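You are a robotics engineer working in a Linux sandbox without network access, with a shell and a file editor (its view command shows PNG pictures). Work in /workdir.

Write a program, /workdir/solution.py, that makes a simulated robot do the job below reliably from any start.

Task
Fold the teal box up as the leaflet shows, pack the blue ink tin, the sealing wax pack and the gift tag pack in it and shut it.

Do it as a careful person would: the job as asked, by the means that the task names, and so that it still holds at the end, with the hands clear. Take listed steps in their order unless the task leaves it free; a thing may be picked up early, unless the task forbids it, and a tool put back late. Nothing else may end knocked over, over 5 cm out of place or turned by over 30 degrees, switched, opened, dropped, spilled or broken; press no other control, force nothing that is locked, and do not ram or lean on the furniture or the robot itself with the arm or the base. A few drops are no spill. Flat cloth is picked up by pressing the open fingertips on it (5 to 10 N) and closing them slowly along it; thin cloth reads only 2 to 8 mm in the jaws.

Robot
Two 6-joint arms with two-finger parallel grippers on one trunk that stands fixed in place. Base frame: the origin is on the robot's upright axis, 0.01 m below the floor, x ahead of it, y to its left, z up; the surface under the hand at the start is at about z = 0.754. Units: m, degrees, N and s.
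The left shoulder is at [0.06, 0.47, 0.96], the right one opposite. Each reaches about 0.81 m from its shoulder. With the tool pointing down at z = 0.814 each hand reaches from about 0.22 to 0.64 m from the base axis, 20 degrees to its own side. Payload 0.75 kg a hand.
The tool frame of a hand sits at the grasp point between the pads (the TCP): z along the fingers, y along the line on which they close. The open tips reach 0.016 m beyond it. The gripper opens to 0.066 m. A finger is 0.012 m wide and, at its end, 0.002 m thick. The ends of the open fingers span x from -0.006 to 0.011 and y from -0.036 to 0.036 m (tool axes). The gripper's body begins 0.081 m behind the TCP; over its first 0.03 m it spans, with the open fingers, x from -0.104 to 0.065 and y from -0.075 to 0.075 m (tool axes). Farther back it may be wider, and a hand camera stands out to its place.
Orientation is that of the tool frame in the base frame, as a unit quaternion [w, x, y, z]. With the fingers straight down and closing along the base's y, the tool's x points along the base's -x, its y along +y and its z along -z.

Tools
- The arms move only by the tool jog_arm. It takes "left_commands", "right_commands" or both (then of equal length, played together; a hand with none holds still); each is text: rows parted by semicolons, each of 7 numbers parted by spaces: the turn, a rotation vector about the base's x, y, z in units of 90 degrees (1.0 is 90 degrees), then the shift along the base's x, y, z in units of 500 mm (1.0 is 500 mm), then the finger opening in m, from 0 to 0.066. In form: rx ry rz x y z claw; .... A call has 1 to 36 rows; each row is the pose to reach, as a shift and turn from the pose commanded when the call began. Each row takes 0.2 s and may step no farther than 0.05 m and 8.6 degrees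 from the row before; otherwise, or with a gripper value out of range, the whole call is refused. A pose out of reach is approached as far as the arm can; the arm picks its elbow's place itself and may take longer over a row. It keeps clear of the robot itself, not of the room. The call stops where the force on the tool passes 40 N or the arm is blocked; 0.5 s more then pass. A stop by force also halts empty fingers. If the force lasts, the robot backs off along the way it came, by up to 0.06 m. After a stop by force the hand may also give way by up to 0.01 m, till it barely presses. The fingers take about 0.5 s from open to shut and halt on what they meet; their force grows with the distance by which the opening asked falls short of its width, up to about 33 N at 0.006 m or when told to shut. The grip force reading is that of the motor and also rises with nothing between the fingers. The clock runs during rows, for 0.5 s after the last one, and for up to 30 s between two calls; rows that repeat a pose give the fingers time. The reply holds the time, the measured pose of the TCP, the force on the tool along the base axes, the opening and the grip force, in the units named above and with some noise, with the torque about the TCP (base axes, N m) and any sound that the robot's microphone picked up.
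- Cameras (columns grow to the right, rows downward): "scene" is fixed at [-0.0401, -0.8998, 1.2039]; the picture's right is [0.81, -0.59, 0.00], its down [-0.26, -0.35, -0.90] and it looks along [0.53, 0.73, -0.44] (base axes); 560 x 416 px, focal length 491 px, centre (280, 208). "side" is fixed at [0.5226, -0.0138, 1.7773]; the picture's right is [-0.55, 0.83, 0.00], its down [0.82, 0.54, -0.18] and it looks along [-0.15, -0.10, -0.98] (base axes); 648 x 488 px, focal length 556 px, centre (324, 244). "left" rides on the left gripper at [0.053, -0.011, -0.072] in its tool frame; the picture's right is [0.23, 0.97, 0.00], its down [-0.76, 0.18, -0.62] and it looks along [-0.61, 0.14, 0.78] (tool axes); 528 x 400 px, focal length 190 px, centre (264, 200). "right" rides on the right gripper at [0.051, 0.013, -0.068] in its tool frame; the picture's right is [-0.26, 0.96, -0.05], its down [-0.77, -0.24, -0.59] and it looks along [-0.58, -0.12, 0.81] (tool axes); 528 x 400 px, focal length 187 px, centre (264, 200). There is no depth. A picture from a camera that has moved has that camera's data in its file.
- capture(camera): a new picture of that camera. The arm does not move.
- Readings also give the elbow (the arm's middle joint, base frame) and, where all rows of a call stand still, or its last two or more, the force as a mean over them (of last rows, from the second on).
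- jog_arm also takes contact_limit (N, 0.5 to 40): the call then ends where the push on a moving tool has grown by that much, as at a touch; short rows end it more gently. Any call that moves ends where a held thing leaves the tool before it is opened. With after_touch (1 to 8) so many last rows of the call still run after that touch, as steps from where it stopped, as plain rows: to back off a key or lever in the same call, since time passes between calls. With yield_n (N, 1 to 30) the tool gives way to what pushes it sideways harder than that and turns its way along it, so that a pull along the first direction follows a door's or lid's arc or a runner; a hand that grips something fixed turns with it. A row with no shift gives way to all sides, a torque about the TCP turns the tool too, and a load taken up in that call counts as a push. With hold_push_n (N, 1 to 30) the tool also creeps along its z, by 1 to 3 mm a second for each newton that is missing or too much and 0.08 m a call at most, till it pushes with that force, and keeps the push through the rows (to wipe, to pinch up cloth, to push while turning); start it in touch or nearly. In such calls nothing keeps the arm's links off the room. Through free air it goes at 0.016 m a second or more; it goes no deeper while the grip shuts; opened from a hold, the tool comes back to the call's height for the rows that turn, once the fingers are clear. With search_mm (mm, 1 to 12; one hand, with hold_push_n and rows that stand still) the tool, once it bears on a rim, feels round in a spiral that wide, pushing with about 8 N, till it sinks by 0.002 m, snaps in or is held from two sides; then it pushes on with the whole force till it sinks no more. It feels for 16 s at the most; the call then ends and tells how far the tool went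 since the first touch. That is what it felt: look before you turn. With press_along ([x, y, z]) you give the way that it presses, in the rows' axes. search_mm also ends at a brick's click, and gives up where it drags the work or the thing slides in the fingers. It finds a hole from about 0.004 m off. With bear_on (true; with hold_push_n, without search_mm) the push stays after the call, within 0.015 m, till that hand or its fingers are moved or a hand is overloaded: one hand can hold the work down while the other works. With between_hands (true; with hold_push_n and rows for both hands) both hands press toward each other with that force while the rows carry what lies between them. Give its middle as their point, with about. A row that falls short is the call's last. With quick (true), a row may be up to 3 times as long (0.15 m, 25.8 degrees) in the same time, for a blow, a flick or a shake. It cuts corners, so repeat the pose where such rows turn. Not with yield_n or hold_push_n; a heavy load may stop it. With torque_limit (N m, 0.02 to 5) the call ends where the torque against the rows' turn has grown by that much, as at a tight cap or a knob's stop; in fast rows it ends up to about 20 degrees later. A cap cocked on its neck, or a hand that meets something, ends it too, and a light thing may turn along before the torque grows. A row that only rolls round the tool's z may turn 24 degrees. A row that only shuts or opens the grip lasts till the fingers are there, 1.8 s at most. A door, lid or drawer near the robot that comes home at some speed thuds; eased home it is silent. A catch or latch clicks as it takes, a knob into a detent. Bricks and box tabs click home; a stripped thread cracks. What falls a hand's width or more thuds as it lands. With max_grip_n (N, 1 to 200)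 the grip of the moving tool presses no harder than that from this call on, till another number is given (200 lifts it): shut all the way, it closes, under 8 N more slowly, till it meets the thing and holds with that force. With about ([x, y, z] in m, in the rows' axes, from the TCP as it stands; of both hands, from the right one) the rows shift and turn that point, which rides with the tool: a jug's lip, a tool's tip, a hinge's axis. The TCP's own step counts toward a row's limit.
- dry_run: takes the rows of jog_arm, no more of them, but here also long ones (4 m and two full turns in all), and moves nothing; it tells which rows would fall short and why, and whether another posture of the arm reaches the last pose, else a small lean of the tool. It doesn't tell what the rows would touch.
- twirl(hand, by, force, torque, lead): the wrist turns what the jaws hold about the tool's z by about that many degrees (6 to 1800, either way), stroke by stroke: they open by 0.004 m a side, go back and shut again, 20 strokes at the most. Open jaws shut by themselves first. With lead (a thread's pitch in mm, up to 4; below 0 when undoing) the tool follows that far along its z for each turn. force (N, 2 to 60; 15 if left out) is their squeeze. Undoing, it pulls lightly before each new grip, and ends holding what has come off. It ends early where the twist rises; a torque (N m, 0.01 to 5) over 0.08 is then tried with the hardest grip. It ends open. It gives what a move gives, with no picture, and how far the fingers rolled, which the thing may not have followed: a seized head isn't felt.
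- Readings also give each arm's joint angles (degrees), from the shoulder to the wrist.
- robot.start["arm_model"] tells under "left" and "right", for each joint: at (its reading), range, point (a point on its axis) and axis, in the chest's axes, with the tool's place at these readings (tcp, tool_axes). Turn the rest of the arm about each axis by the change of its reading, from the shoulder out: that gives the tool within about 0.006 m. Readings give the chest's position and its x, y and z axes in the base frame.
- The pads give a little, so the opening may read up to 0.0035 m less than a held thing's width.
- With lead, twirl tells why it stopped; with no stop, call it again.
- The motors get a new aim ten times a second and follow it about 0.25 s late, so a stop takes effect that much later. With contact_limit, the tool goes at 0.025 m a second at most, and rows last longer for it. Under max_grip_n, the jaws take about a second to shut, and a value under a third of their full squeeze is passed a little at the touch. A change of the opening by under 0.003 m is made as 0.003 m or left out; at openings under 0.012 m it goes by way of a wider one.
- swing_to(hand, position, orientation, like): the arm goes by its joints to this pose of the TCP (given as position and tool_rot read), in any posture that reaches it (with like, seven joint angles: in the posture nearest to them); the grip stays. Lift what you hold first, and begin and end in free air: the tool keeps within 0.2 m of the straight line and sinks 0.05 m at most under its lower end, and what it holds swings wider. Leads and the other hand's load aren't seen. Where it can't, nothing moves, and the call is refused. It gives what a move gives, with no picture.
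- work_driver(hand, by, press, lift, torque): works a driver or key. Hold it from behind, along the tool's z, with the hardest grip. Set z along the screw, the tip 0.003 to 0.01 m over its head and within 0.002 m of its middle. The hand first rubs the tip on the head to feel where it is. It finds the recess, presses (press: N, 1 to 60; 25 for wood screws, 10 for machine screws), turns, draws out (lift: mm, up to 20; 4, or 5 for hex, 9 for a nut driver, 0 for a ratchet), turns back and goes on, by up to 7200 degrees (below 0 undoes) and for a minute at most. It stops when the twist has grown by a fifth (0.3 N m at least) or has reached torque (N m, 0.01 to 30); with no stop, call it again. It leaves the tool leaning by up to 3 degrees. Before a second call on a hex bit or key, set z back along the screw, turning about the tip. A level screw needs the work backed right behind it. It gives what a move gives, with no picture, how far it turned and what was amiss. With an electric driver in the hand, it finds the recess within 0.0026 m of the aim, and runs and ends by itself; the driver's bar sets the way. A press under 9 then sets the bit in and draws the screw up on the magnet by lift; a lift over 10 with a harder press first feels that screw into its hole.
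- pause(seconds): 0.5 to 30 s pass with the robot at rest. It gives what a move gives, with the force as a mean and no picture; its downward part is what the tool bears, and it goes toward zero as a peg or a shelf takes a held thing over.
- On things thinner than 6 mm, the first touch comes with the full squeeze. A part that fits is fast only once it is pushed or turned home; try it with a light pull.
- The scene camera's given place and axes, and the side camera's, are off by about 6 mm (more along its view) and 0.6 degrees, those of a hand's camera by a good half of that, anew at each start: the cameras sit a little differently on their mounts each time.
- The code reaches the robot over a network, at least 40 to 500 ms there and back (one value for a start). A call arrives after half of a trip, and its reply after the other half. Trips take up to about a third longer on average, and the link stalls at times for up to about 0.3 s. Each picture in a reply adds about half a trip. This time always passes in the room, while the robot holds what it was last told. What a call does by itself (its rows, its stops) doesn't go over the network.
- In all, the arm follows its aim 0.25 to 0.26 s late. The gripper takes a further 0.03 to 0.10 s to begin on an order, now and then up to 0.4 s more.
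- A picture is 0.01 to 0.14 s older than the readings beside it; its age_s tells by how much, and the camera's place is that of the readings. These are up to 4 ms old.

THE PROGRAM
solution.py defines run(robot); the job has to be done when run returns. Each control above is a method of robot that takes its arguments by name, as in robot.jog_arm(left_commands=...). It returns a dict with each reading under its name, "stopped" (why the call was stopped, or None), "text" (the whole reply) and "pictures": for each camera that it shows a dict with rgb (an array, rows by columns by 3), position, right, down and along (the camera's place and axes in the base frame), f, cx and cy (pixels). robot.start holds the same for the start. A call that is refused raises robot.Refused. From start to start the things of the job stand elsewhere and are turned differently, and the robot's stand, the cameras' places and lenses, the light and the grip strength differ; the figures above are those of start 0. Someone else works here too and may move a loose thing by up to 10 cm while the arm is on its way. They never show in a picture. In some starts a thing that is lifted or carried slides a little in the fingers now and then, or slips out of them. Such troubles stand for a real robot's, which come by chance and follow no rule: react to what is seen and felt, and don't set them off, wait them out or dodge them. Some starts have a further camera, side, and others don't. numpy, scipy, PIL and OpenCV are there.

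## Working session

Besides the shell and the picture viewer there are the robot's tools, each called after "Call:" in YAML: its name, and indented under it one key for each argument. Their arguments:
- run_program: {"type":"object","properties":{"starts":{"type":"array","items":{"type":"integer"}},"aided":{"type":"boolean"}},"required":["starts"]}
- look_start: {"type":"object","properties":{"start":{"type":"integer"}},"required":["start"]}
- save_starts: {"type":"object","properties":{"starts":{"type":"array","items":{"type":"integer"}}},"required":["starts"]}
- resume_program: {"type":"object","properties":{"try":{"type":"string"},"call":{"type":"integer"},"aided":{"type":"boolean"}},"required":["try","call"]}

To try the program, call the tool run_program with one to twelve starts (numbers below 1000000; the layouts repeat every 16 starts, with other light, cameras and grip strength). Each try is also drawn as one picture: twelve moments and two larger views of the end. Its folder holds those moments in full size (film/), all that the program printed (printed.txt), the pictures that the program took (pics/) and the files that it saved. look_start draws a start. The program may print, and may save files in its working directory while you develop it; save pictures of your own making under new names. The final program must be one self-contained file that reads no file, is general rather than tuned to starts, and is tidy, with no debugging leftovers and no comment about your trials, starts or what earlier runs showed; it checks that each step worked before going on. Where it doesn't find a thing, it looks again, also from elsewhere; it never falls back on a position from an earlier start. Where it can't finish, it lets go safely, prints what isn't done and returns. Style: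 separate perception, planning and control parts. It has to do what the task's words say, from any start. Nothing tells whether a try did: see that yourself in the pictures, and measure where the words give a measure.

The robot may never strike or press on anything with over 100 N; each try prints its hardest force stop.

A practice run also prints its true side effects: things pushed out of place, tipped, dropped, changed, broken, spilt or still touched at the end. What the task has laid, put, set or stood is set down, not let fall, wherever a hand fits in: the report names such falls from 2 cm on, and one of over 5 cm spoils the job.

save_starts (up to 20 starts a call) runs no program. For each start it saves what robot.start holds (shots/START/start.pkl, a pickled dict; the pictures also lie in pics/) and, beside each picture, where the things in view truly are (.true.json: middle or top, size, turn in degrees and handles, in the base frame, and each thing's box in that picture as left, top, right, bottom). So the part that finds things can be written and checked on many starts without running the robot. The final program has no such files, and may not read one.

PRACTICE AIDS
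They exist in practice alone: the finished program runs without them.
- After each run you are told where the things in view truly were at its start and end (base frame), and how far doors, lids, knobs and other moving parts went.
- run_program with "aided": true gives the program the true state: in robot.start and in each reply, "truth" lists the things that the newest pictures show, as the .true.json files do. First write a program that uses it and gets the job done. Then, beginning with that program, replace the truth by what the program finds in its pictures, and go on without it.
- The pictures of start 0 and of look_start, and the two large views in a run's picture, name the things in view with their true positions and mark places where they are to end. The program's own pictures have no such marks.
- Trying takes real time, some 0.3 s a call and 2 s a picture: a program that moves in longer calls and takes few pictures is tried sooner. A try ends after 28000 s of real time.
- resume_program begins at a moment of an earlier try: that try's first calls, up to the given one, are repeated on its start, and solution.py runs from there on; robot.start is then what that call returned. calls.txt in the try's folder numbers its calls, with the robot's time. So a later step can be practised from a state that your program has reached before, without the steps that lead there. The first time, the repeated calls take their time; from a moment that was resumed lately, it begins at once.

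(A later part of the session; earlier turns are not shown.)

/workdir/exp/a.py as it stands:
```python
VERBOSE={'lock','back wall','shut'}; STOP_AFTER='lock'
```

```bash
cd /workdir && cat src/d_perception.py; cat lib.py
```

```text
# ======================================================================================
# Perception
# ======================================================================================

def camera_pose(picture):
    axes = np.array([picture["right"], picture["down"], picture["along"]]).T
    return pose(Rotation.from_matrix(axes).as_matrix(), picture["position"])


def sample(image, pixels):
    """Values at an (n, m, 2) array of pixel positions; NaN outside the picture."""
    return cv2.remap(image, pixels.astype(np.float32), None, cv2.INTER_LINEAR,
                     borderValue=(np.nan,) * 3)


class View:
    """A picture and the place that it was taken from."""

    NEAR = 0.015

    def __init__(self, picture):
        self.rgb = cv2.GaussianBlur(picture["rgb"].astype(np.float32), (0, 0), 0.7) + 4
        self.hue = self.rgb / self.rgb.sum(2, keepdims=True)
        self.teal = 1 - 3 * self.hue[..., 0]
        self.focal, self.centre = picture["f"], vec(picture["cx"], picture["cy"]) - 0.5
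        self.pose = camera_pose(picture)
        self.hidden = np.zeros(self.teal.shape, bool)
        self.field = None      # 1 on the thing sought, -1 or less beside it, NaN where hidden

    def hide(self, solid):
        self.hidden |= cv2.dilate(self.paint(solid), np.ones((11, 11), np.uint8)) > 0

    def seek(self, image, beside, on):
        """Look for a thing by its value in this image, and by that of its background."""
        field = np.clip(2 * (image - beside) / (on - beside) - 1, -2, 1)
        self.field = np.where(self.hidden, np.nan, field).astype(np.float32)

    def project(self, points):
        local = (points - self.pose[:3, 3]) @ self.pose[:3, :3]
        return self.centre + self.focal * local[..., :2] / np.maximum(local[..., 2:], 1e-3)

    def ahead(self, points):
        return (points - self.pose[:3, 3]) @ self.pose[:3, 2] > self.NEAR

    def on_level(self, pixels, z):
        """Where the rays through these pixels meet that height."""
        rays = np.c_[(pixels - self.centre) / self.focal, np.ones(len(pixels))]
        rays = rays @ self.pose[:3, :3].T
        return self.pose[:3, 3] + rays * (z - self.pose[2, 3]) / np.minimum(rays[:, 2:], -1e-3)

    def paint(self, solid, scale=1):
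        """The pixels where the solid would show its colour."""
        def corners(points):
            return np.int32(((self.project(points) + 0.5) * scale - 0.5) * 8)
        mask = np.zeros(np.multiply(self.teal.shape, scale), np.uint8)
        pixels, ahead = corners(solid.points), self.ahead(solid.points)
        for part in solid.parts:
            if ahead[part].sum() > 2:
                cv2.fillConvexPoly(mask, cv2.convexHull(pixels[part[ahead[part]]]), 1, shift=3)
        quads = solid.blemishes(self.pose[:3, 3])
        for quad in corners(quads[self.ahead(quads).all(1)]):
            cv2.fillConvexPoly(mask, quad, 0, shift=3)
        return mask

    def overlap(self, solid):
        return np.nansum(self.field[self.paint(solid) > 0])

    def outline(self, solid):
        """The solid's points that lie on an edge in the picture, and the outward normals there."""
        pixels = self.project(solid.points)
        along = self.project(solid.points + solid.halves) - pixels
        normals = along[:, ::-1] * (1, -1) / (np.linalg.norm(along, axis=1, keepdims=True) + 1e-9)
        probes = (np.array([pixels - 0.7 * normals, pixels + 0.7 * normals]) + 0.5) * 3 - 0.5
        inner, outer = cv2.remap(self.paint(solid, 3), probes.astype(np.float32), None,
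                                 cv2.INTER_NEAREST, borderMode=cv2.BORDER_REPLICATE).astype(int)
        seen = np.isfinite(sample(self.field, pixels[None])[0]) & self.ahead(solid.points)
        index = np.flatnonzero((inner != outer) & seen)
        return index, pixels[index], (normals * (inner - outer)[:, None])[index]

    def match(self, solid, reach):
        """Search along the normals: point numbers, edge pixels, normals, and which were found."""
        index, pixels, normals = self.outline(solid)
        if not len(index):
            return index, pixels, normals, np.zeros(0, bool)
        steps = np.arange(-reach - 2, reach + 2.1, 0.5)
        values = sample(self.field, pixels[:, None] + normals[:, None] * steps[:, None])
        drop, steps = np.nan_to_num(values[:, :-4] - values[:, 4:], nan=-1), steps[2:-2]
        before, here, after = drop[:, :-2], drop[:, 1:-1], drop[:, 2:]
        peaks = np.where((here >= before) & (here > after) & (np.minimum(before, after) > 0),
                         np.minimum(here, 1), 0)
        best = np.arange(len(index)), np.argmax(peaks / (1 + (steps[1:-1] / reach) ** 2), 1)
        a, b, c = before[best], here[best], after[best]
        offsets = steps[1:-1][best[1]] + 0.25 * (a - c) / np.minimum(a - 2 * b + c, -1e-6)
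        return index, pixels + normals * offsets[:, None], normals, peaks[best] > 0.4


def fit_edges(views, model, spread, reaches):
    """The parameters that lay a model's edges on those in the pictures.

    model(x) returns the solid, and may set the views' poses. spread is how far each parameter is
    likely to be from zero. Also returns, for each view, the share of the edges that were met.
    """
    x = np.zeros(len(spread))
    for reach in reaches:
        solid = model(x)
        matches = [view.match(solid, reach) for view in views]
        found = np.concatenate([match[3] for match in matches])
        miss = edge_misses(views, solid, matches)
        slopes = np.array([edge_misses(views, model(x + 0.01 * step), matches) - miss
                           for step in np.diag(spread)]) / 0.01
        change = np.zeros(len(x))
        for _ in range(10):
            weighted = slopes * 0.1 * found / ((reach / 5) ** 2 + (miss + change @ slopes) ** 2)
            change = -np.linalg.solve(weighted @ slopes.T + np.eye(len(x)),
                                      weighted @ miss + x / spread)
        x = x + change * spread
    met = found & (np.abs(edge_misses(views, model(x), matches)) < 1.5)
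    ends = np.cumsum([len(match[0]) for match in matches])[:-1]
    return x, np.array([part.sum() / (len(part) + 5) for part in np.split(met, ends)])


def edge_misses(views, solid, matches):
    return np.concatenate([((view.project(solid.points[index]) - pixels) * normals).sum(1)
                           for view, (index, pixels, normals, _) in zip(views, matches)])


def climb(score, steps, halvings):
    """The parameters with the best score near zero, by ever finer steps in each."""
    x, best = np.zeros(len(steps)), score(np.zeros(len(steps)))
    for k in range(halvings + 1):
        moves = np.vstack([np.diag(steps), -np.diag(steps)]) / 2 ** k
        for _ in range(12):
            last = best
            for move in moves:
                value = score(x + move)
                if value > best:
                    x, best = x + move, value
            if best == last:
                break
    return x


class Grid:
    """The table as a picture from above: rows along x, columns along y."""

    STEP, CORNER, SHAPE = 0.004, vec(0.05, -0.8), (200, 375)

    @classmethod
    def points(cls, z):
        xy = np.indices(cls.SHAPE).transpose(1, 2, 0) * cls.STEP + cls.CORNER
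        return np.dstack([xy, np.full(cls.SHAPE, z)])

    @classmethod
    def of(cls, view, image, z):
        points = cls.points(z)
        image = np.where(view.hidden, np.nan, image).astype(np.float32)
        return sample(image, np.where(view.ahead(points)[..., None], view.project(points), -9))

    @classmethod
    def cells(cls, points):
        cell = np.round((points[..., :2] - cls.CORNER) / cls.STEP).astype(int)
        return tuple(np.moveaxis(np.clip(cell, 0, np.subtract(cls.SHAPE, 1)), -1, 0))

    @classmethod
    def tops(cls, solid):
        """The z of the highest part of the solid over each cell; 0 beside it."""
        tops = np.zeros(cls.SHAPE, np.float32)
        cells, z = np.int32(cls.cells(solid.points)).T[:, ::-1], solid.points[:, 2]
        for part in sorted(solid.parts, key=lambda part: z[part].max()):
            cv2.fillConvexPoly(tops, cv2.convexHull(cells[part]), z[part].max())
        return tops

    @classmethod
    def distances(cls, mask):
        """How far each cell is from the marked ones; negative among them."""
        outside, inside = (cv2.distanceTransform(np.uint8(m), cv2.DIST_L2, 5).clip(0.5, 999)
                           for m in (~mask, mask))
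        return (outside - inside) * cls.STEP


def disc(radius):
    return cv2.getStructuringElement(cv2.MORPH_ELLIPSE, (2 * radius + 1,) * 2)


def quantile(maps, share):
    """For each cell, over those maps that show it."""
    ordered = np.sort(maps, 0)
    rank = np.ceil((np.isfinite(ordered).sum(0) - 1).clip(0) * share - 0.49).astype(int)
    return np.take_along_axis(ordered, rank[None], 0)[0]


def spot(evidence, thing, yaws, band):
    """The thing, moved to where the evidence best fills a band (cells) inside its outline."""
    points, best, found = Grid.points(thing.frame[2, 3]), 0.55, None
    evidence = np.clip(np.nan_to_num(evidence), -1, 1).astype(np.float32)
    size = int(np.linalg.norm(thing.points - thing.frame[:3, 3], axis=1).max() / Grid.STEP) + 5
    for yaw in yaws:
        inside = np.float32(Grid.tops(thing.moved(level_pose(*points[size, size], yaw))) > 0)
        inside = inside[:2 * size + 1, :2 * size + 1]
        on = inside - cv2.erode(inside, np.ones((3, 3)), iterations=band)
        off = cv2.dilate(inside, disc(4)) - on
        fit = cv2.filter2D(evidence, -1, on / on.sum() - off / off.sum(),
                           borderType=cv2.BORDER_REPLICATE)
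        if fit.max() > best:
            best = fit.max()
            found = thing.moved(level_pose(*points.reshape(-1, 3)[fit.argmax()], yaw))
    spot.best = best
    return found


def spot_box(views, box):
    maps = [np.clip((Grid.of(view, view.teal, box.frame[2, 3]) - 0.15) / 0.08, -1, 1)
            for view in views]
    return spot(np.nansum(maps, 0), box, range(-75, 76, 3), 99)


class Eye:
    """The camera on one hand."""

    SPREAD = np.r_[[2] * 6, [0.005] * 3, [0.006] * 2, [0.006] * 3]

    def __init__(self, arm, picture):
        self.arm = arm
        self.given = inverse(arm.tool) @ camera_pose(picture)
        self.offset, self.twist = np.zeros(3), np.zeros(3)     # by which the given mount is off
        self.table, self.card = 0.0, 0.3                      # their tealness in this camera

    def mount(self):
        return TIP @ pose(rot(self.twist)) @ shift(self.offset - TIP[:3, 3]) @ self.given

    def view(self, picture):
        view = View(picture)
        view.eye, view.opening = self, self.arm.opening
        view.q = self.arm.kin.inverse(view.pose @ inverse(self.given))
        return self.prepare(view)

    def prepare(self, view):
        view.pose, view.hidden = self.mount(), np.zeros_like(view.hidden)
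        view.hide(FINGERS.at(view.opening))
        self.locate(view)
        view.hide(SHELF)
        view.seek(view.teal, self.table, self.card)
        return view

    def locate(self, view):
        view.pose = self.arm.true_tool(view.q) @ self.mount()

    def find_fingers(self, views):
        """Correct the mount by where the open fingers stand in the pictures."""
        view, fingers = views[0], FINGER_ENDS.at(views[0].opening)
        light = np.percentile([v.rgb.mean(2) for v in views], 70, axis=0)
        view.pose = self.given
        on = view.paint(fingers) > 0
        ends = fingers.points[fingers.points[:, 2] > -0.008]
        near = view.paint(Solid(ends, None, [np.arange(len(ends))]))
        view.hidden = cv2.dilate(near, np.ones((31, 31), np.uint8)) == 0
        view.seek(light, np.percentile(light[~on & ~view.hidden], 40), np.median(light[on]))

        def model(x):
            return fingers.placed(shift(-x))
        self.offset = fit_edges([view], model, vec(5, 5, 5) * MM, (10, 6, 4, 2, 2))[0]

    def learn_colours(self, views, box):
        kernel, card, table = np.ones((9, 9), np.uint8), [], []
        for view in views:
            mask = view.paint(box)
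            rim = cv2.dilate(mask, kernel, iterations=2) > cv2.dilate(mask, kernel)
            card += [view.teal[(cv2.erode(mask, kernel) > 0) & ~view.hidden]]
            table += [view.teal[rim & ~view.hidden]]
        self.card, self.table = np.median(np.concatenate(card)), np.median(np.concatenate(table))


def calibrate(eyes, views, rough):
    """Fit both arms' errors and the flat blank's place to pictures of it from many postures."""
    def model(x):
        for eye, errors in zip(eyes, x[4:].reshape(len(eyes), -1)):
            eye.arm.calibration, eye.twist = errors[:11], errors[11:]
        for view in views:
            view.eye.locate(view)
        return rough.moved(rough.frame @ level_pose(*x[:4]))

    for eye in eyes:
        eye.find_fingers([view for view in views if view.eye is eye])
    for view in views:
        view.eye.prepare(view)
    rough = slide_to_fit(views[::3], rough)
    for eye in eyes:
        eye.learn_colours([view for view in views if view.eye is eye], rough)
    for view in views:
        view.eye.prepare(view)
    spread = np.r_[0.03, 0.03, 0.01, 5, np.tile(Eye.SPREAD, len(eyes))]
    x, met = fit_edges(views, model, spread, (30, 22, 15, 10, 6, 3, 2, 2))
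    box = model(x)
    for eye in eyes:
        eye.learn_colours([view for view in views if view.eye is eye], box)
    return box, met


def slide_to_fit(views, box):
    def moved(x):
        return box.moved(box.frame @ level_pose(x[0], x[1], 0, x[2]))
    return moved(climb(lambda x: overlap(views, moved(x)), (0.016, 0.016, 6), 3))


def overlap(views, solid):
    return sum(view.overlap(solid) for view in views)


def sweep(name, low, high):
    return [{name: angle} for angle in np.arange(low, high + 1, 3)]


def track(views, box, guesses):
    """The box as these pictures show it, and the share of its edges that were met.

    Each guess gives angles for the creases that may have changed much.
    """
    def refold(box):
        return max(map(box.folded, guesses), key=partial(overlap, views))

    def refine(box):
        def model(x):
            angles = {name: box.angles[name] + change for name, change in zip(names, x[3:])}
            return Box(box.frame @ level_pose(x[0], x[1], 0, x[2]), {**box.angles, **angles})
        x, met = fit_edges(views, model, np.r_[0.01, 0.01, 3, [3] * len(names)], (8, 5, 3, 2))
        return model(x), met.mean()

    parents = {PANELS[name].parent for name in guesses[0]}
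    names = [name for name in box.angles
             if name in guesses[0] or name in parents or PANELS[name].parent in guesses[0]]
    return max((refine(refold(slide_to_fit(views, refold(first))))
                for first in (box, slide_to_fit(views, box))), key=lambda fit: fit[1])


def spot_pack(views, name, z, region):
    """A pack's rough place within a region of the grid, by its coloured edges; or None."""
    kind, points, maps = PACKS[name], Grid.points(z + 0.019), []
    for view in views:
        tint = np.where(view.hidden, 1, view.hue @ kind.tint)
        view.seek(cv2.morphologyEx(tint, cv2.MORPH_TOPHAT, disc(10)), 0.02, 0.12)
        ray = view.pose[:3, 3] - points
        steep = np.hypot(ray[..., 0], ray[..., 1]) < 0.9 * ray[..., 2]
        maps.append(np.where(steep, Grid.of(view, view.field, z + 0.019), np.nan))
    evidence = np.nan_to_num(quantile(maps, 0.7), nan=-1)
    return spot(np.where(region, evidence, -1), Pack(name, shift((z + 0.003) * EZ), kind.size),
                range(0, 180, 5), 2)


def measure_pack(views, rough):
    """A spotted pack's exact place and size, and the share of its edges that were met."""
    def model(x):
        return Pack(rough.name, rough.frame @ level_pose(*x[:4]), rough.size + x[4:])
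    x, met = fit_edges(views, model, vec(0.01, 0.01, 0.002, 8, 0.005, 0.004, 0.001), (8, 5, 3, 2))
    return model(x), met.max()


class Room:
    """Maps of the table: where it ends, and what stands on it."""

    SLOPE = polar(1, 35)      # the one tall thing near the work is the leaflet, which leans back
    TRAY, PACK = 0.014, 0.023

    def __init__(self, views, box):
        self.z = box.frame[2, 3]
        self.free = self.bare_table(views, box)
        hull = cv2.convexHull(cv2.findNonZero(np.uint8(self.free)))
        self.to_edge = -Grid.distances(cv2.fillConvexPoly(np.uint8(self.free), hull, 1) > 0)
        self.note([])

    def bare_table(self, views, box):
        """The cells round the blank that have the table's colour in most views."""
        to_blank = Grid.distances(Grid.tops(box) > 0)
        rim, maps = (to_blank > 0.008) & (to_blank < 0.025), []
        for eye in {view.eye for view in views}:
            seen = np.array([[Grid.of(view, image, self.z)
                              for image in (view.hue @ vec(-1, 1, 0), np.log(view.rgb[..., 1]))]
                             for view in views if view.eye is eye])
            maps += list(seen - np.nanmedian(seen[..., rim], (0, 2))[:, None, None])
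        green, light = quantile(maps, 0.7)
        free = (green > -0.02) & (green < 0.04) & (light > -0.6) | (to_blank < 0.008)
        free = cv2.morphologyEx(cv2.medianBlur(np.uint8(free), 5), cv2.MORPH_OPEN, disc(3))
        patches = cv2.connectedComponents(free)[1]
        return patches == patches[Grid.cells(box.frame[:3, 3])]

    def note(self, packs):
        """What is next to the packs is their tray; all other things count as tall."""
        self.to_packs = Grid.distances(sum(map(Grid.tops, packs), np.zeros(Grid.SHAPE)) > 0)
        taken, by_packs = ~self.free & (self.to_edge > 0), self.to_packs < 0.09
        self.to_tray = Grid.distances(taken & by_packs)
        self.to_tall = Grid.distances(~self.free & ~by_packs & (np.cumsum(self.free, 0) > 15))

    def clearance(self, points, low_things=True):
        """How far these points are from the things on the table."""
        cells, height = Grid.cells(points), points[..., 2] - self.z
        clear = self.SLOPE[0] * self.to_tall[cells] + self.SLOPE[1] * height
        if low_things:
            for beside, top in ((self.to_tray, self.TRAY), (self.to_packs, self.PACK)):
                clear = np.minimum(clear, np.maximum(beside[cells], 2 * (height - top)))
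        return clear

    def tops(self):
        tall = -self.to_tall * self.SLOPE[0] / self.SLOPE[1]
        low = self.PACK * (np.minimum(self.to_tray, self.to_packs) < 0)
        return self.z + np.maximum(tall.clip(0, 0.3), low)
import pickle,glob,sys,json
from PIL import Image
for f in sorted(glob.glob('/workdir/src/*.py')): exec(compile(open(f).read(),f,'exec'))
np.set_printoptions(precision=2,suppress=True,linewidth=200)
def load(run):
    out=[]
    with open(f'/workdir/runs/{run}/log.pkl','rb') as f:
        while True:
            try: out.append(pickle.load(f))
            except Exception: break
    files=sorted([f for f in glob.glob(f'/workdir/runs/{run}/pics/*.png')],key=lambda f:int(f.split('/')[-1].split('_')[0]))
    caps=[o for o in out if o[1]=='capture']
    for o,f in zip(caps,files[len(files)-len(caps):]):
        for p in o[3]['pictures'].values(): p['file']=f
    return out
def meas(r,h):
    q=r[h+'_tool_rot']; return pose(Rotation.from_quat(q[1:]+q[:1]).as_matrix(), r[h+'_position'])
def getpic(r):
    p=dict(list(r['pictures'].values())[0]); p['rgb']=np.array(Image.open(p['file']).convert('RGB')); return p
def trueframe(i):
    T={}
    for f in glob.glob(f'/workdir/shots/{i}/pics/*.true.json'):
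        for t in json.load(open(f))['things']: T[t['name'].replace('teal box ','')]=t
    ref={'back wall':((0,-108.3),(0,-81.6)),'front wall':((0,108.1),(0,81.6)),'inner wall':((0,167.5),(0,141.3)),'left side':((120.5,0),(94,0)),'right side':((-120.5,0),(-94,0)),'wall top':((0,138),(0,134.5)),
    'left back ear':((120.5,-107.5),(121.3,-78.3)),'right back ear':((-120.5,-107.5),(-121.3,-78.3)),'left front ear':((120.5,107.5),(121.3,78.3)),'right front ear':((-120.5,107.5),(-121.3,78.3))}
    A=[];B=[]
    for n,(c,p) in ref.items():
        if n in T: A+=[c,p];B+=[T[n]['centre'],T[n]['pivot']]
    A=np.array(A)/1000;B=np.array(B);a=A[:,0]+1j*A[:,1];b=B[:,0]+1j*B[:,1]
    ang=np.angle(np.sum((b-b.mean())*np.conj(a-a.mean()))); o=b.mean()-a.mean()*np.exp(1j*ang)
    z=(sum(T['teal box']['foot_top_z'])+T['teal box']['centre'][2])/3-0.0015
    return pose(rot(EZ*ang),[o.real,o.imag,z]),T
def survey(run):
    i=int(run.split('start')[1]); L=load(run); st=L[0][3] if 'rgb' in L[0][3]['pictures']['left'] else pickle.load(open(f'/workdir/shots/{i}/start.pkl','rb'))
    eyes=[Eye(Arm(h,st),st['pictures'][h]) for h in ('left','right')]
    views=[e.view(getpic(l[3])) for e in eyes for l in [l for l in L if l[1]=='capture' and l[2]['camera']==e.arm.name][:10]]
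    rough=spot_box([View(st['pictures'][c]) for c in ('scene','left','right')],Box(shift(.745*EZ)))
    box,met=calibrate(eyes,views,rough); return eyes,views,box,met

def lastrun(start): return sorted(glob.glob(f'/workdir/runs/*_start{start}'))[-1].split('/')[-1]
def restore(run):
    """eyes, room as calibrated in that run (or the latest of that start that has a checkpoint)"""
    import os
    fs=glob.glob(f'/workdir/runs/{run}/state_*.pkl') or sorted(glob.glob(f'/workdir/runs/*_{run.split("_")[1]}/state_*_*.pkl'))
    st=pickle.load(open(fs[-1],'rb')); z=pickle.load(open('/workdir/shots/0/start.pkl','rb')); eyes={}
    for h,d,e in zip(('left','right'),st['arms'],st['eyes']):
        a=Arm(h,z); E=Eye(a,z['pictures'][h]); a.__dict__.update(d); a.goal=Mark(*a.goal); E.__dict__.update(e); eyes[h]=E
    room=Room.__new__(Room); room.__dict__.update(st['room']); return eyes,room,st
REF={'teal box':('centre',0,0),'back wall':('pivot',0,-81.6),'front wall':('pivot',0,81.6),'far side':('pivot',94,0),'near side':('pivot',-94,0),'inside':('top',0,-1.8)}
def named(r): return {t['name'].replace('teal box ','').replace('left','far').replace('right','near').replace('lid wing','wing'):t for t in r.get('truth') or []}
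def true_frame(T,z):
    pts=[(complex(*r[1:])/1000,complex(*T[n][r[0]][:2])) for n,r in REF.items() if n in T]
    if len(pts)<2: return None
    a,b=np.array(pts).T
    ang=np.angle(np.sum((b-b.mean())*np.conj(a-a.mean()))+(0.004*np.exp(1j*np.radians(T['teal box']['yaw']+180)) if 'teal box' in T else 0)); o=b.mean()-a.mean()*np.exp(1j*ang)
    return pose(rot(EZ*ang),[o.real,o.imag,z])
def looks(run,only=None):
    """every track() call of a run: call number, views, prior box, unsure, result, true box"""
    eyes,room,st=restore(run); caps=[]; ang={}; w={'left':OPEN,'right':OPEN}; B=None
    for n,name,kw,r,note in load(run):
        for h in w: w[h]=r.get(h+'_width',w[h])
        T=named(r); ang.update({k:t['now'] for k,t in T.items() if k in PANELS}); F=true_frame(T,room.z); B=B if F is None else F
        if name=='capture': caps.append((kw['camera'],r,dict(w)))
        if name=='track' and (only is None or n in only):
            views=[]
            for c,r,ww in [c for c in caps if c[0] in w][-note[0]:]: eyes[c].arm.opening=ww[c]; views.append(eyes[c].view(getpic(r)))
            yield n,views,Box(*note[1:3]),note[3],Box(*note[4:6]),Box(note[4] if B is None else B,ang)
def overlay(v,*solids,k=1):
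    im=cv2.resize((255*((v.rgb-4).clip(0,255)/255)**.8).astype('u1'),None,fx=k,fy=k); im[cv2.resize(np.uint8(v.hidden),None,fx=k,fy=k)>0,2]=90
    for s,c in zip(solids,((255,0,0),(255,255,0),(255,0,255))):
        for p in v.outline(s)[1]: cv2.circle(im,tuple(np.int32((p+.5)*k*8-4)),8,c,-1,shift=3)
    return im
def sheet(ims,cols):
    ims=list(ims)
    while len(ims)%cols: ims.append(ims[0]*0)
    Image.fromarray(np.vstack([np.hstack(ims[i:i+cols]) for i in range(0,len(ims),cols)])).save('/workdir/tmp/m.png')
def state(run,k):
    import types
    run=run if '_' in str(run) else lastrun(run)
    sts=[pickle.load(open(f,'rb')) for f in sorted(glob.glob(f'/workdir/runs/*_{run.split("_")[1]}/state_*_*.pkl')) if f.split('/')[-2]<=run]
    st=[s for s in sts if s['k']==k][-1]; z=pickle.load(open('/workdir/shots/0/start.pkl','rb'))
    J=Job(types.SimpleNamespace(start=z))
    for a,d,e in zip(J.hands.arms,st['arms'],st['eyes']): a.__dict__.update(d); a.goal=Mark(*a.goal); J.eyes[a].__dict__.update(e)
    J.box=Box(*st['box']); J.room=Room.__new__(Room); J.room.__dict__.update(st['room']); J.packs={n:p and Pack(n,*p) for n,p in st['packs'].items()}
    return J
def why(plan,room,m=np.eye(4)):
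    l,arm,mk=plan.tightest(room,m); i=[k for k,mv in enumerate(plan.script) if mk in mv.marks][0]; mk=mk.moved(m); q=arm.loaded_joints(mk); pts=HAND_CORNERS.at(mk)
    c=dict(trunk=(HAND_CORNERS.at(Mark(arm.kin.forward(q)@TIP,mk.width))[...,::2]-TRUNK).max(-1).min(),sh=np.linalg.norm((pts-arm.kin.shoulder)[:,:2],axis=1).min()-.12,room=room.clearance(pts).min(),reach=REACH-np.linalg.norm(wrist_offset(arm,mk.tip)),joint=.004*(np.minimum(q-arm.kin.low,arm.kin.high-q).min()-2),wrist=.002*(q[4]-STRAIGHT_WRIST))
    return '%.0f %s move %d %s (hands %.0f)'%(l*1000,arm.name[0],i,min(c,key=c.get),plan.limit*1000)
```

```bash
cd /workdir && echo "VERBOSE={'back wall','shut'}; SNAP={'back wall','shut'}" > exp/a.py && ./mk a
```

```text
(no output)
```

Call:
resume_program:
  try: "056_start7"
  call: 272
  aided: true

```text
start 7: the program ran to its end; ended at 1263 s after 312 calls; force stops 0; side effects: none; picture: runs/057_start7/film.png
truly, at the start (base frame, m): teal box middle [0.454, -0.204, 0.75], turned 173.0 degrees; blue ink tin middle [0.536, 0.052, 0.762], turned -168.0 degrees; teal box inside top [0.453, -0.205, 0.752], turned 173.0 degrees; sealing wax pack middle [0.526, 0.165, 0.763], turned 176.0 degrees; gift tag pack middle [0.509, 0.238, 0.762], turned -3.0 degrees; teal box right side middle [0.334, -0.189, 0.75], turned to 0.0 degrees (shut 90.0, open 0.0); teal box right front ear middle [0.347, -0.082, 0.75], turned to -0.0 degrees (shut 90.0, open 0.0); picking tray middle [0.518, 0.139, 0.755], turned 6.0 degrees; teal box right back ear middle [0.321, -0.295, 0.75], turned to 0.0 degrees (shut 90.0, open 0.0); teal box inner wall middle [0.474, -0.037, 0.75], turned to -0.0 degrees (shut 90.0, open 0.0); teal box front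 wall middle [0.467, -0.096, 0.75], turned to -0.0 degrees (shut 90.0, open 0.0); teal box wall top middle [0.471, -0.066, 0.75], turned to -0.0 degrees (shut 90.0, open 0.0); teal box back wall middle [0.44, -0.311, 0.75], turned to -0.0 degrees (shut 90.0, open 0.0); teal box right lid wing middle [0.318, -0.403, 0.75], turned to 0.0 degrees (shut 90.0, open 0.0); teal box left side middle [0.573, -0.219, 0.75], turned to 0.0 degrees (shut 90.0, open 0.0); teal box left front ear middle [0.587, -0.112, 0.75], turned to -0.0 degrees (shut 90.0, open 0.0)
truly, at the end (base frame, m): teal box middle [0.408, -0.13, 0.75], turned -166.0 degrees; blue ink tin middle [0.536, 0.052, 0.762], turned -168.0 degrees; teal box inside top [0.408, -0.131, 0.752], turned -166.0 degrees; sealing wax pack middle [0.526, 0.165, 0.763], turned 176.0 degrees; gift tag pack middle [0.509, 0.238, 0.762], turned -3.0 degrees; teal box right lid wing middle [0.339, -0.22, 0.863], turned to 93.7 degrees (shut 90.0, open 0.0); teal box lid flap middle [0.423, -0.191, 0.96], turned to -4.1 degrees (shut 90.0, open 0.0); teal box lid middle [0.43, -0.218, 0.865], turned to 55.3 degrees (shut 90.0, open 0.0); teal box right back ear middle [0.364, -0.222, 0.777], turned to 89.3 degrees (shut 90.0, open 0.0); teal box back wall middle [0.431, -0.225, 0.772], turned to 52.0 degrees (shut 90.0, open 0.0); teal box left lid wing middle [0.51, -0.177, 0.863], turned to 94.8 degrees (shut 90.0, open 0.0); teal box right side middle [0.316, -0.152, 0.777], turned to 89.5 degrees (shut 90.0, open 0.0); teal box left back ear middle [0.49, -0.191, 0.777], turned to 88.3 degrees (shut 90.0, open 0.0); teal box wall top middle [0.389, -0.053, 0.804], turned to 89.2 degrees (shut 90.0, open 0.0); picking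 tray middle [0.518, 0.139, 0.755], turned 6.0 degrees; teal box left side middle [0.499, -0.107, 0.777], turned to 89.2 degrees (shut 90.0, open 0.0)
truly, parts that move: teal box right side turns from 90 (shut) to 0 (open) degrees: 0 at the start, 0 to 89.5 on the way, 89.5 at the end; teal box right front ear turns from 90 (shut) to 0 (open) degrees: -0 at the start, -0 to 102.3 on the way, 89.6 at the end; teal box right back ear turns from 90 (shut) to 0 (open) degrees: 0 at the start, 0 to 91.3 on the way, 89.3 at the end; teal box inner wall turns from 90 (shut) to 0 (open) degrees: -0 at the start, -0 to 116.5 on the way, 90 at the end; teal box front wall turns from 90 (shut) to 0 (open) degrees: -0 at the start, -0 to 91.7 on the way, 89.5 at the end; teal box wall top turns from 90 (shut) to 0 (open) degrees: -0 at the start, -0 to 89.3 on the way, 89.2 at the end; teal box back wall turns from 90 (shut) to 0 (open) degrees: -0 at the start, -1.8 to 90.5 on the way, 52 at the end; teal box right lid wing turns from 90 (shut) to 0 (open) degrees: 0 at the start, 0 to 158.5 on the way, 93.7 at the end
shut the lid | 1 4 w50 g0 F -4 -3 17
     581   lid=67 LF=-6 BW=84 | box -3 8 -1 | r e 0 -0 0 w50 g0 F -0 -0 -4
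MARK call 582 t 1257.1
```

```bash
cd /workdir && ./last | cut -c1-170
```

```text
#### runs/057_start7
== fold the lid's wings:  [r8 10]  282 met 0.54 moved -3 0 -1 err -1 2 0.6 fwing 4/4
  286 met 0.55 moved -3 0 -1 err -1 2 0.6 fwing 1/4
 [r6 9]  296 met 0.55 moved -6 -0 -2 err -2 2 0.6 fwing 3/6
  300 met 0.55 moved -6 0 -3 err -2 2 0.7 fwing 2/6
 [r6 11]  310 met 0.52 moved -5 2 -3 err -2 2 0.3 fwing 7/9
  314 met 0.54 moved -5 2 -3 err -2 2 0.3 fwing 6/9
 [r6 13]  324 met 0.55 moved -8 0 -3 err -2 1 0.6 fwing 8/8
  328 met 0.57 moved -8 1 -3 err -2 2 0.5 fwing 5/8
 [r6 14]  338 met 0.53 moved -6 1 -3 err -2 1 0.7 fwing 8/10
  342 met 0.54 moved -6 1 -3 err -2 1 0.6 fwing 11/10
 [r6 15]  352 met 0.53 moved -6 1 -3 err -2 1 0.7 fwing 15/15
  356 met 0.54 moved -6 1 -3 err -2 1 0.5 fwing 13/15
 [r6 17]  366 met 0.53 moved -8 1 -2 err -2 1 0.7 fwing 25/23
  370 met 0.52 moved -8 2 -2 err -2 1 0.7 fwing 24/23
 [r6 25 -> 420 -120 -20] [r12 25]  378 met 0.67 moved -1 2 -0 err -1 2 0.4
 [r6 25]  386 met 0.51 moved -12 -1 -1 err -3 1 0.6 fwing 36/37
  390 met 0.52 moved -13 -1 -1 err -3 1 0.8 fwing 36/37
 [r6 25]  398 met 0.48 moved -1 -1 -0 err -3 2 0.6 fwing 60/60
  402 met 0.49 moved -1 -1 -0 err -3 2 0.4 fwing 60/60
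  420 met 0.90 moved -3 1 -0 err -1 2 0.2 fwing 61/60
 [r6 25]  429 met 0.52 moved -3 -2 -0 err -2 2 0.5 fwing 95/95
  433 met 0.53 moved -4 -2 -0 err -3 2 0.5 fwing 96/95
 [r7 25 -> 430 -120 -5] [r13 25]  441 met 0.67 moved -1 0 -1 err -1 3 0.2
 [r7 24]  451 met 0.56 moved 7 3 2 err -0 3 0.2 nwing 10/16
 [r7 25]  461 met 0.59 moved 8 3 1 err -1 3 0.1 nwing 25/26
 [r7 25]   ! 464 stopped in row 12 (right hand): the held thing left the tool
  471 met 0.60 moved 9 4 3 err -1 3 0.2 nwing 36/36
 [r7 25]  479 met 0.57 moved 1 1 0 err -1 2 0.3 nwing 60/59
 [r7 25]  488 met 0.59 moved 2 1 0 err -0 2 0.1 nwing 95/94
MARK call 489 t 1063.8
== fold the lid's flap:  [r6 25]   ! 494 stopped in row 13 (right hand): the held thing left the tool
  501 met 0.68 moved -1 11 0 err -1 3 0.3 LF 14/17
 [r6 25]  511 met 0.71 moved -0 10 0 err -1 3 0.2 LF 26/27
 [r6 25]  519 met 0.74 moved -0 1 0 err -2 3 0.3 LF 49/49
MARK call 520 t 1123.5
== fold the back wall up:  [r0 25 -> 415 -140 15] [r13 25]     523   NS=90 NBE=90 IW=90 WT=89 FW=90 FBE=90 FS=89 nwing=94 | box -0 -3 -0 | r e -1 -0 -2 w2 g0 F 2 3 6
     525   fwing=95 | box -40 -55 15 | r e -0 1 -0 w2 g0 F 3 5 -3
     527   | box -40 -55 15 | r e 0 1 -0 w30 g0 F -1 -0 -3
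  531 met 0.62 moved 0 0 -0 err 1 2 -0.2
 [r0 25]     535   FFE=90 LF=49 | box 0 -2 -0 | l e -0 -3 5 w2 g0 F 3 -5 13
     537   | box 0 -2 -0 | r e 0 1 -0 w2 g0 F 1 -1 2
     540   LF=26 lid=12 BW=90 | box 0 -2 -0 | r e -0 0 6 w2 g0 F -9 -6 3
     542   LF=43 lid=0 BW=42 | box 0 -2 -0 | r e -0 -1 1 w30 g0 F -0 -2 -3
     544   | box -0 -1 0 | l e 0 -0 0 w22 g0 F 5 -8 -3
  549 met 0.56 moved 0 1 -0 err 1 3 -0.2 BW 41/42
  553 met 0.56 moved 1 1 -0 err 1 2 -0.3 BW 41/42
MARK call 554 t 1194.2
== pack the blue ink tin: MARK call 555 t 1195.3
== pack the sealing wax pack: MARK call 556 t 1196.4
== pack the gift tag pack: MARK call 557 t 1197.5
== shut the lid:  [r0 17]     561   NFE=90 | box 0 -2 -0 | l e 0 -3 6 w2 g0 F -1 5 15
     563   lid=41 LF=-0 BW=90 | box 0 -2 -0 | r e 4 -9 3 w51 g0 F -8 -6 4
     565   LF=18 | box -3 4 -0 | l e 0 -0 -1 w22 g0 F 6 -8 -3
     567   | box -3 4 -0 | l e 0 -0 -0 w50 g0 F 5 -7 -5
     569   lid=64 | box -3 4 -0 | r e 2 -0 2 w50 g0 F -5 -2 2
     571   lid=69 LF=-4 BW=87 | box -1 -0 -0 | l e 5 3 -2 w50 g0 F -2 12 2
     573   LF=-48 lid=76 BW=90 | box -1 -0 -0 | r e 4 -2 5 w50 g0 F -6 -5 6
     575   lid=78 LF=-6 | box -1 -0 -0 | l e 2 -2 -0 w50 g0 F 3 -6 -3
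     578   lid=90 LF=-20 | box -3 0 -0 | r e 1 -1 4 w50 g0 F -4 -3 17
     581   lid=67 LF=-6 BW=84 | box -3 8 -1 | r e 0 -0 0 w50 g0 F -0 -0 -4
MARK call 582 t 1257.1
```

View /workdir/runs/057_start7/film.png

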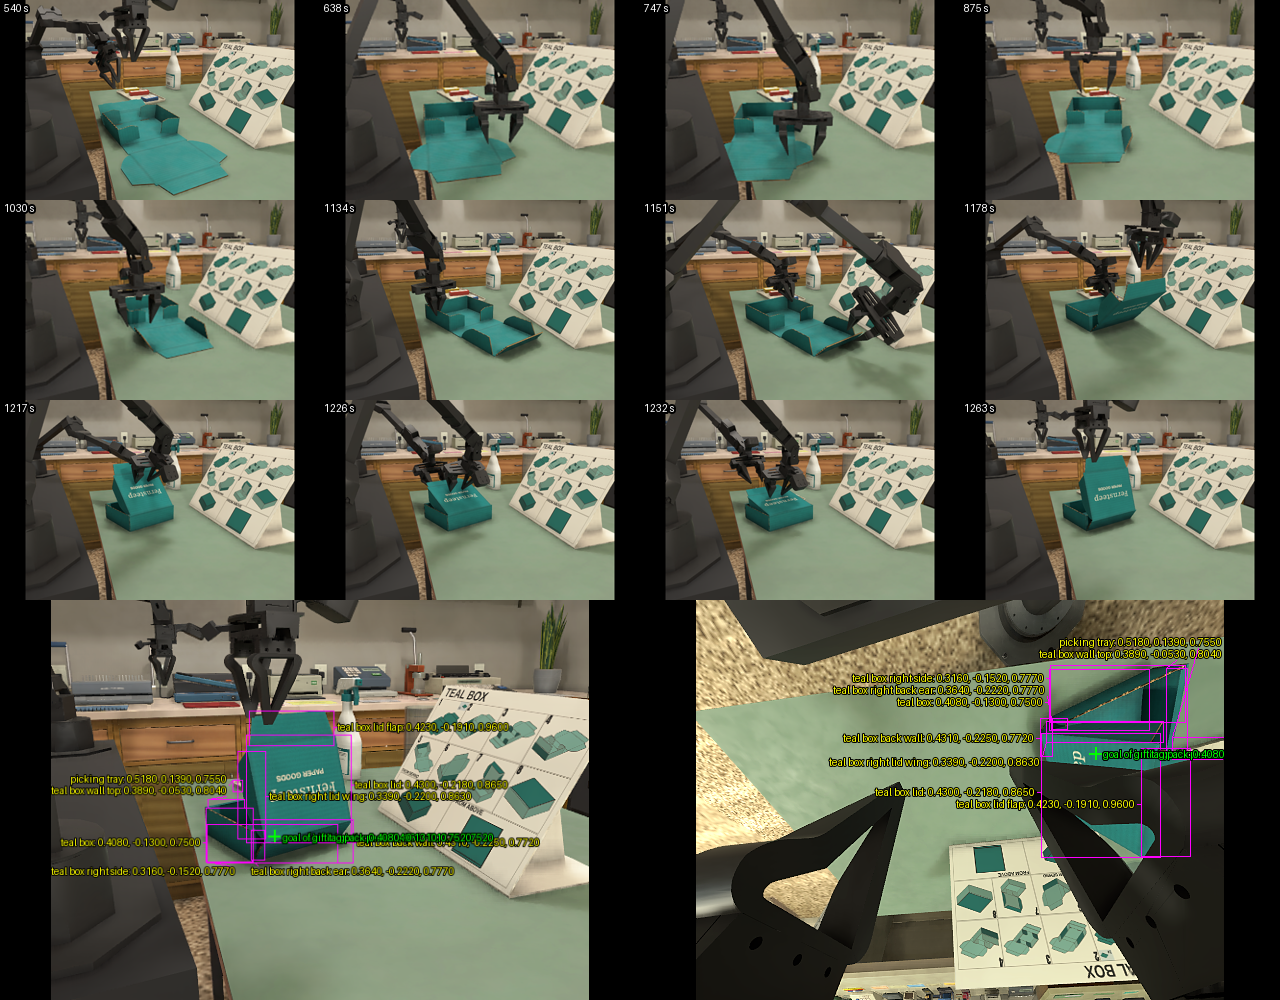

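```bash
cd /workdir && tail -3 runs/057_start7/calls.txt | cut -c1-150; cat show.py | head -30; ./py show.py last 4 scene
```

```text
582 1257.1 s pause
583 1259.9 s jog_arm
584 1263.2 s jog_arm
"""show.py RUN|last cols cams [first last]: pictures of a run, fixed cameras cropped round the box"""
from lib import *
import os
run=sys.argv[1]
if run=='last': run=max(glob.glob('/workdir/runs/*/log.pkl'),key=os.path.getmtime).split('/')[-2]
cols=int(sys.argv[2]); cams=sys.argv[3].split(','); 
L=load(run); c=trueframe(int(run.split('start')[1].split('_')[0])%16)[0][:3,3]+[0,float(os.environ.get('DY',0)),0.04]; ims=[]
W=int(os.environ.get('W',400)); Hh=int(W*.76); span=float(os.environ.get('SPAN',0.19))
for n,name,kw,r,note in L:
    for t in r.get('truth') or []:
        if t['name']=='teal box': c=np.array(t['centre'])+[0,float(os.environ.get('DY',0)),0.04]
    if name=='capture' and kw['camera'] in cams:
        p=getpic(r); im=p['rgb']
        if kw['camera'] in ('scene','side'):
            d=c-p['position']; z=d@p['along']; u=p['cx']+p['f']*(d@p['right'])/z; v=p['cy']+p['f']*(d@p['down'])/z; s=W/(2*span*p['f']/z)
            a=0 if kw['camera']=='scene' else np.degrees(np.arctan2(p['right'][0],-p['right'][1]))
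            M=cv2.getRotationMatrix2D((u,v),a,s); M[:,2]+=[W/2-u,Hh/2-v]
            im=cv2.warpAffine(im,M,(W,Hh),flags=cv2.INTER_CUBIC)
        else: im=cv2.resize(im,(W,Hh),interpolation=cv2.INTER_AREA)
        im=(255*(im/255.)**0.75).astype('u1'); cv2.putText(im,str(n),(3,14),0,0.5,(255,255,0),1); ims.append(im)
if len(sys.argv)>4: ims=eval('ims['+sys.argv[4]+']') if ':' in sys.argv[4] else [ims[int(i)] for i in sys.argv[4].split(',')]
while len(ims)%cols: ims.append(ims[0]*0)
Image.fromarray(np.vstack([np.hstack(ims[i:i+cols]) for i in range(0,len(ims),cols)])).save('/workdir/tmp/m.png')
```

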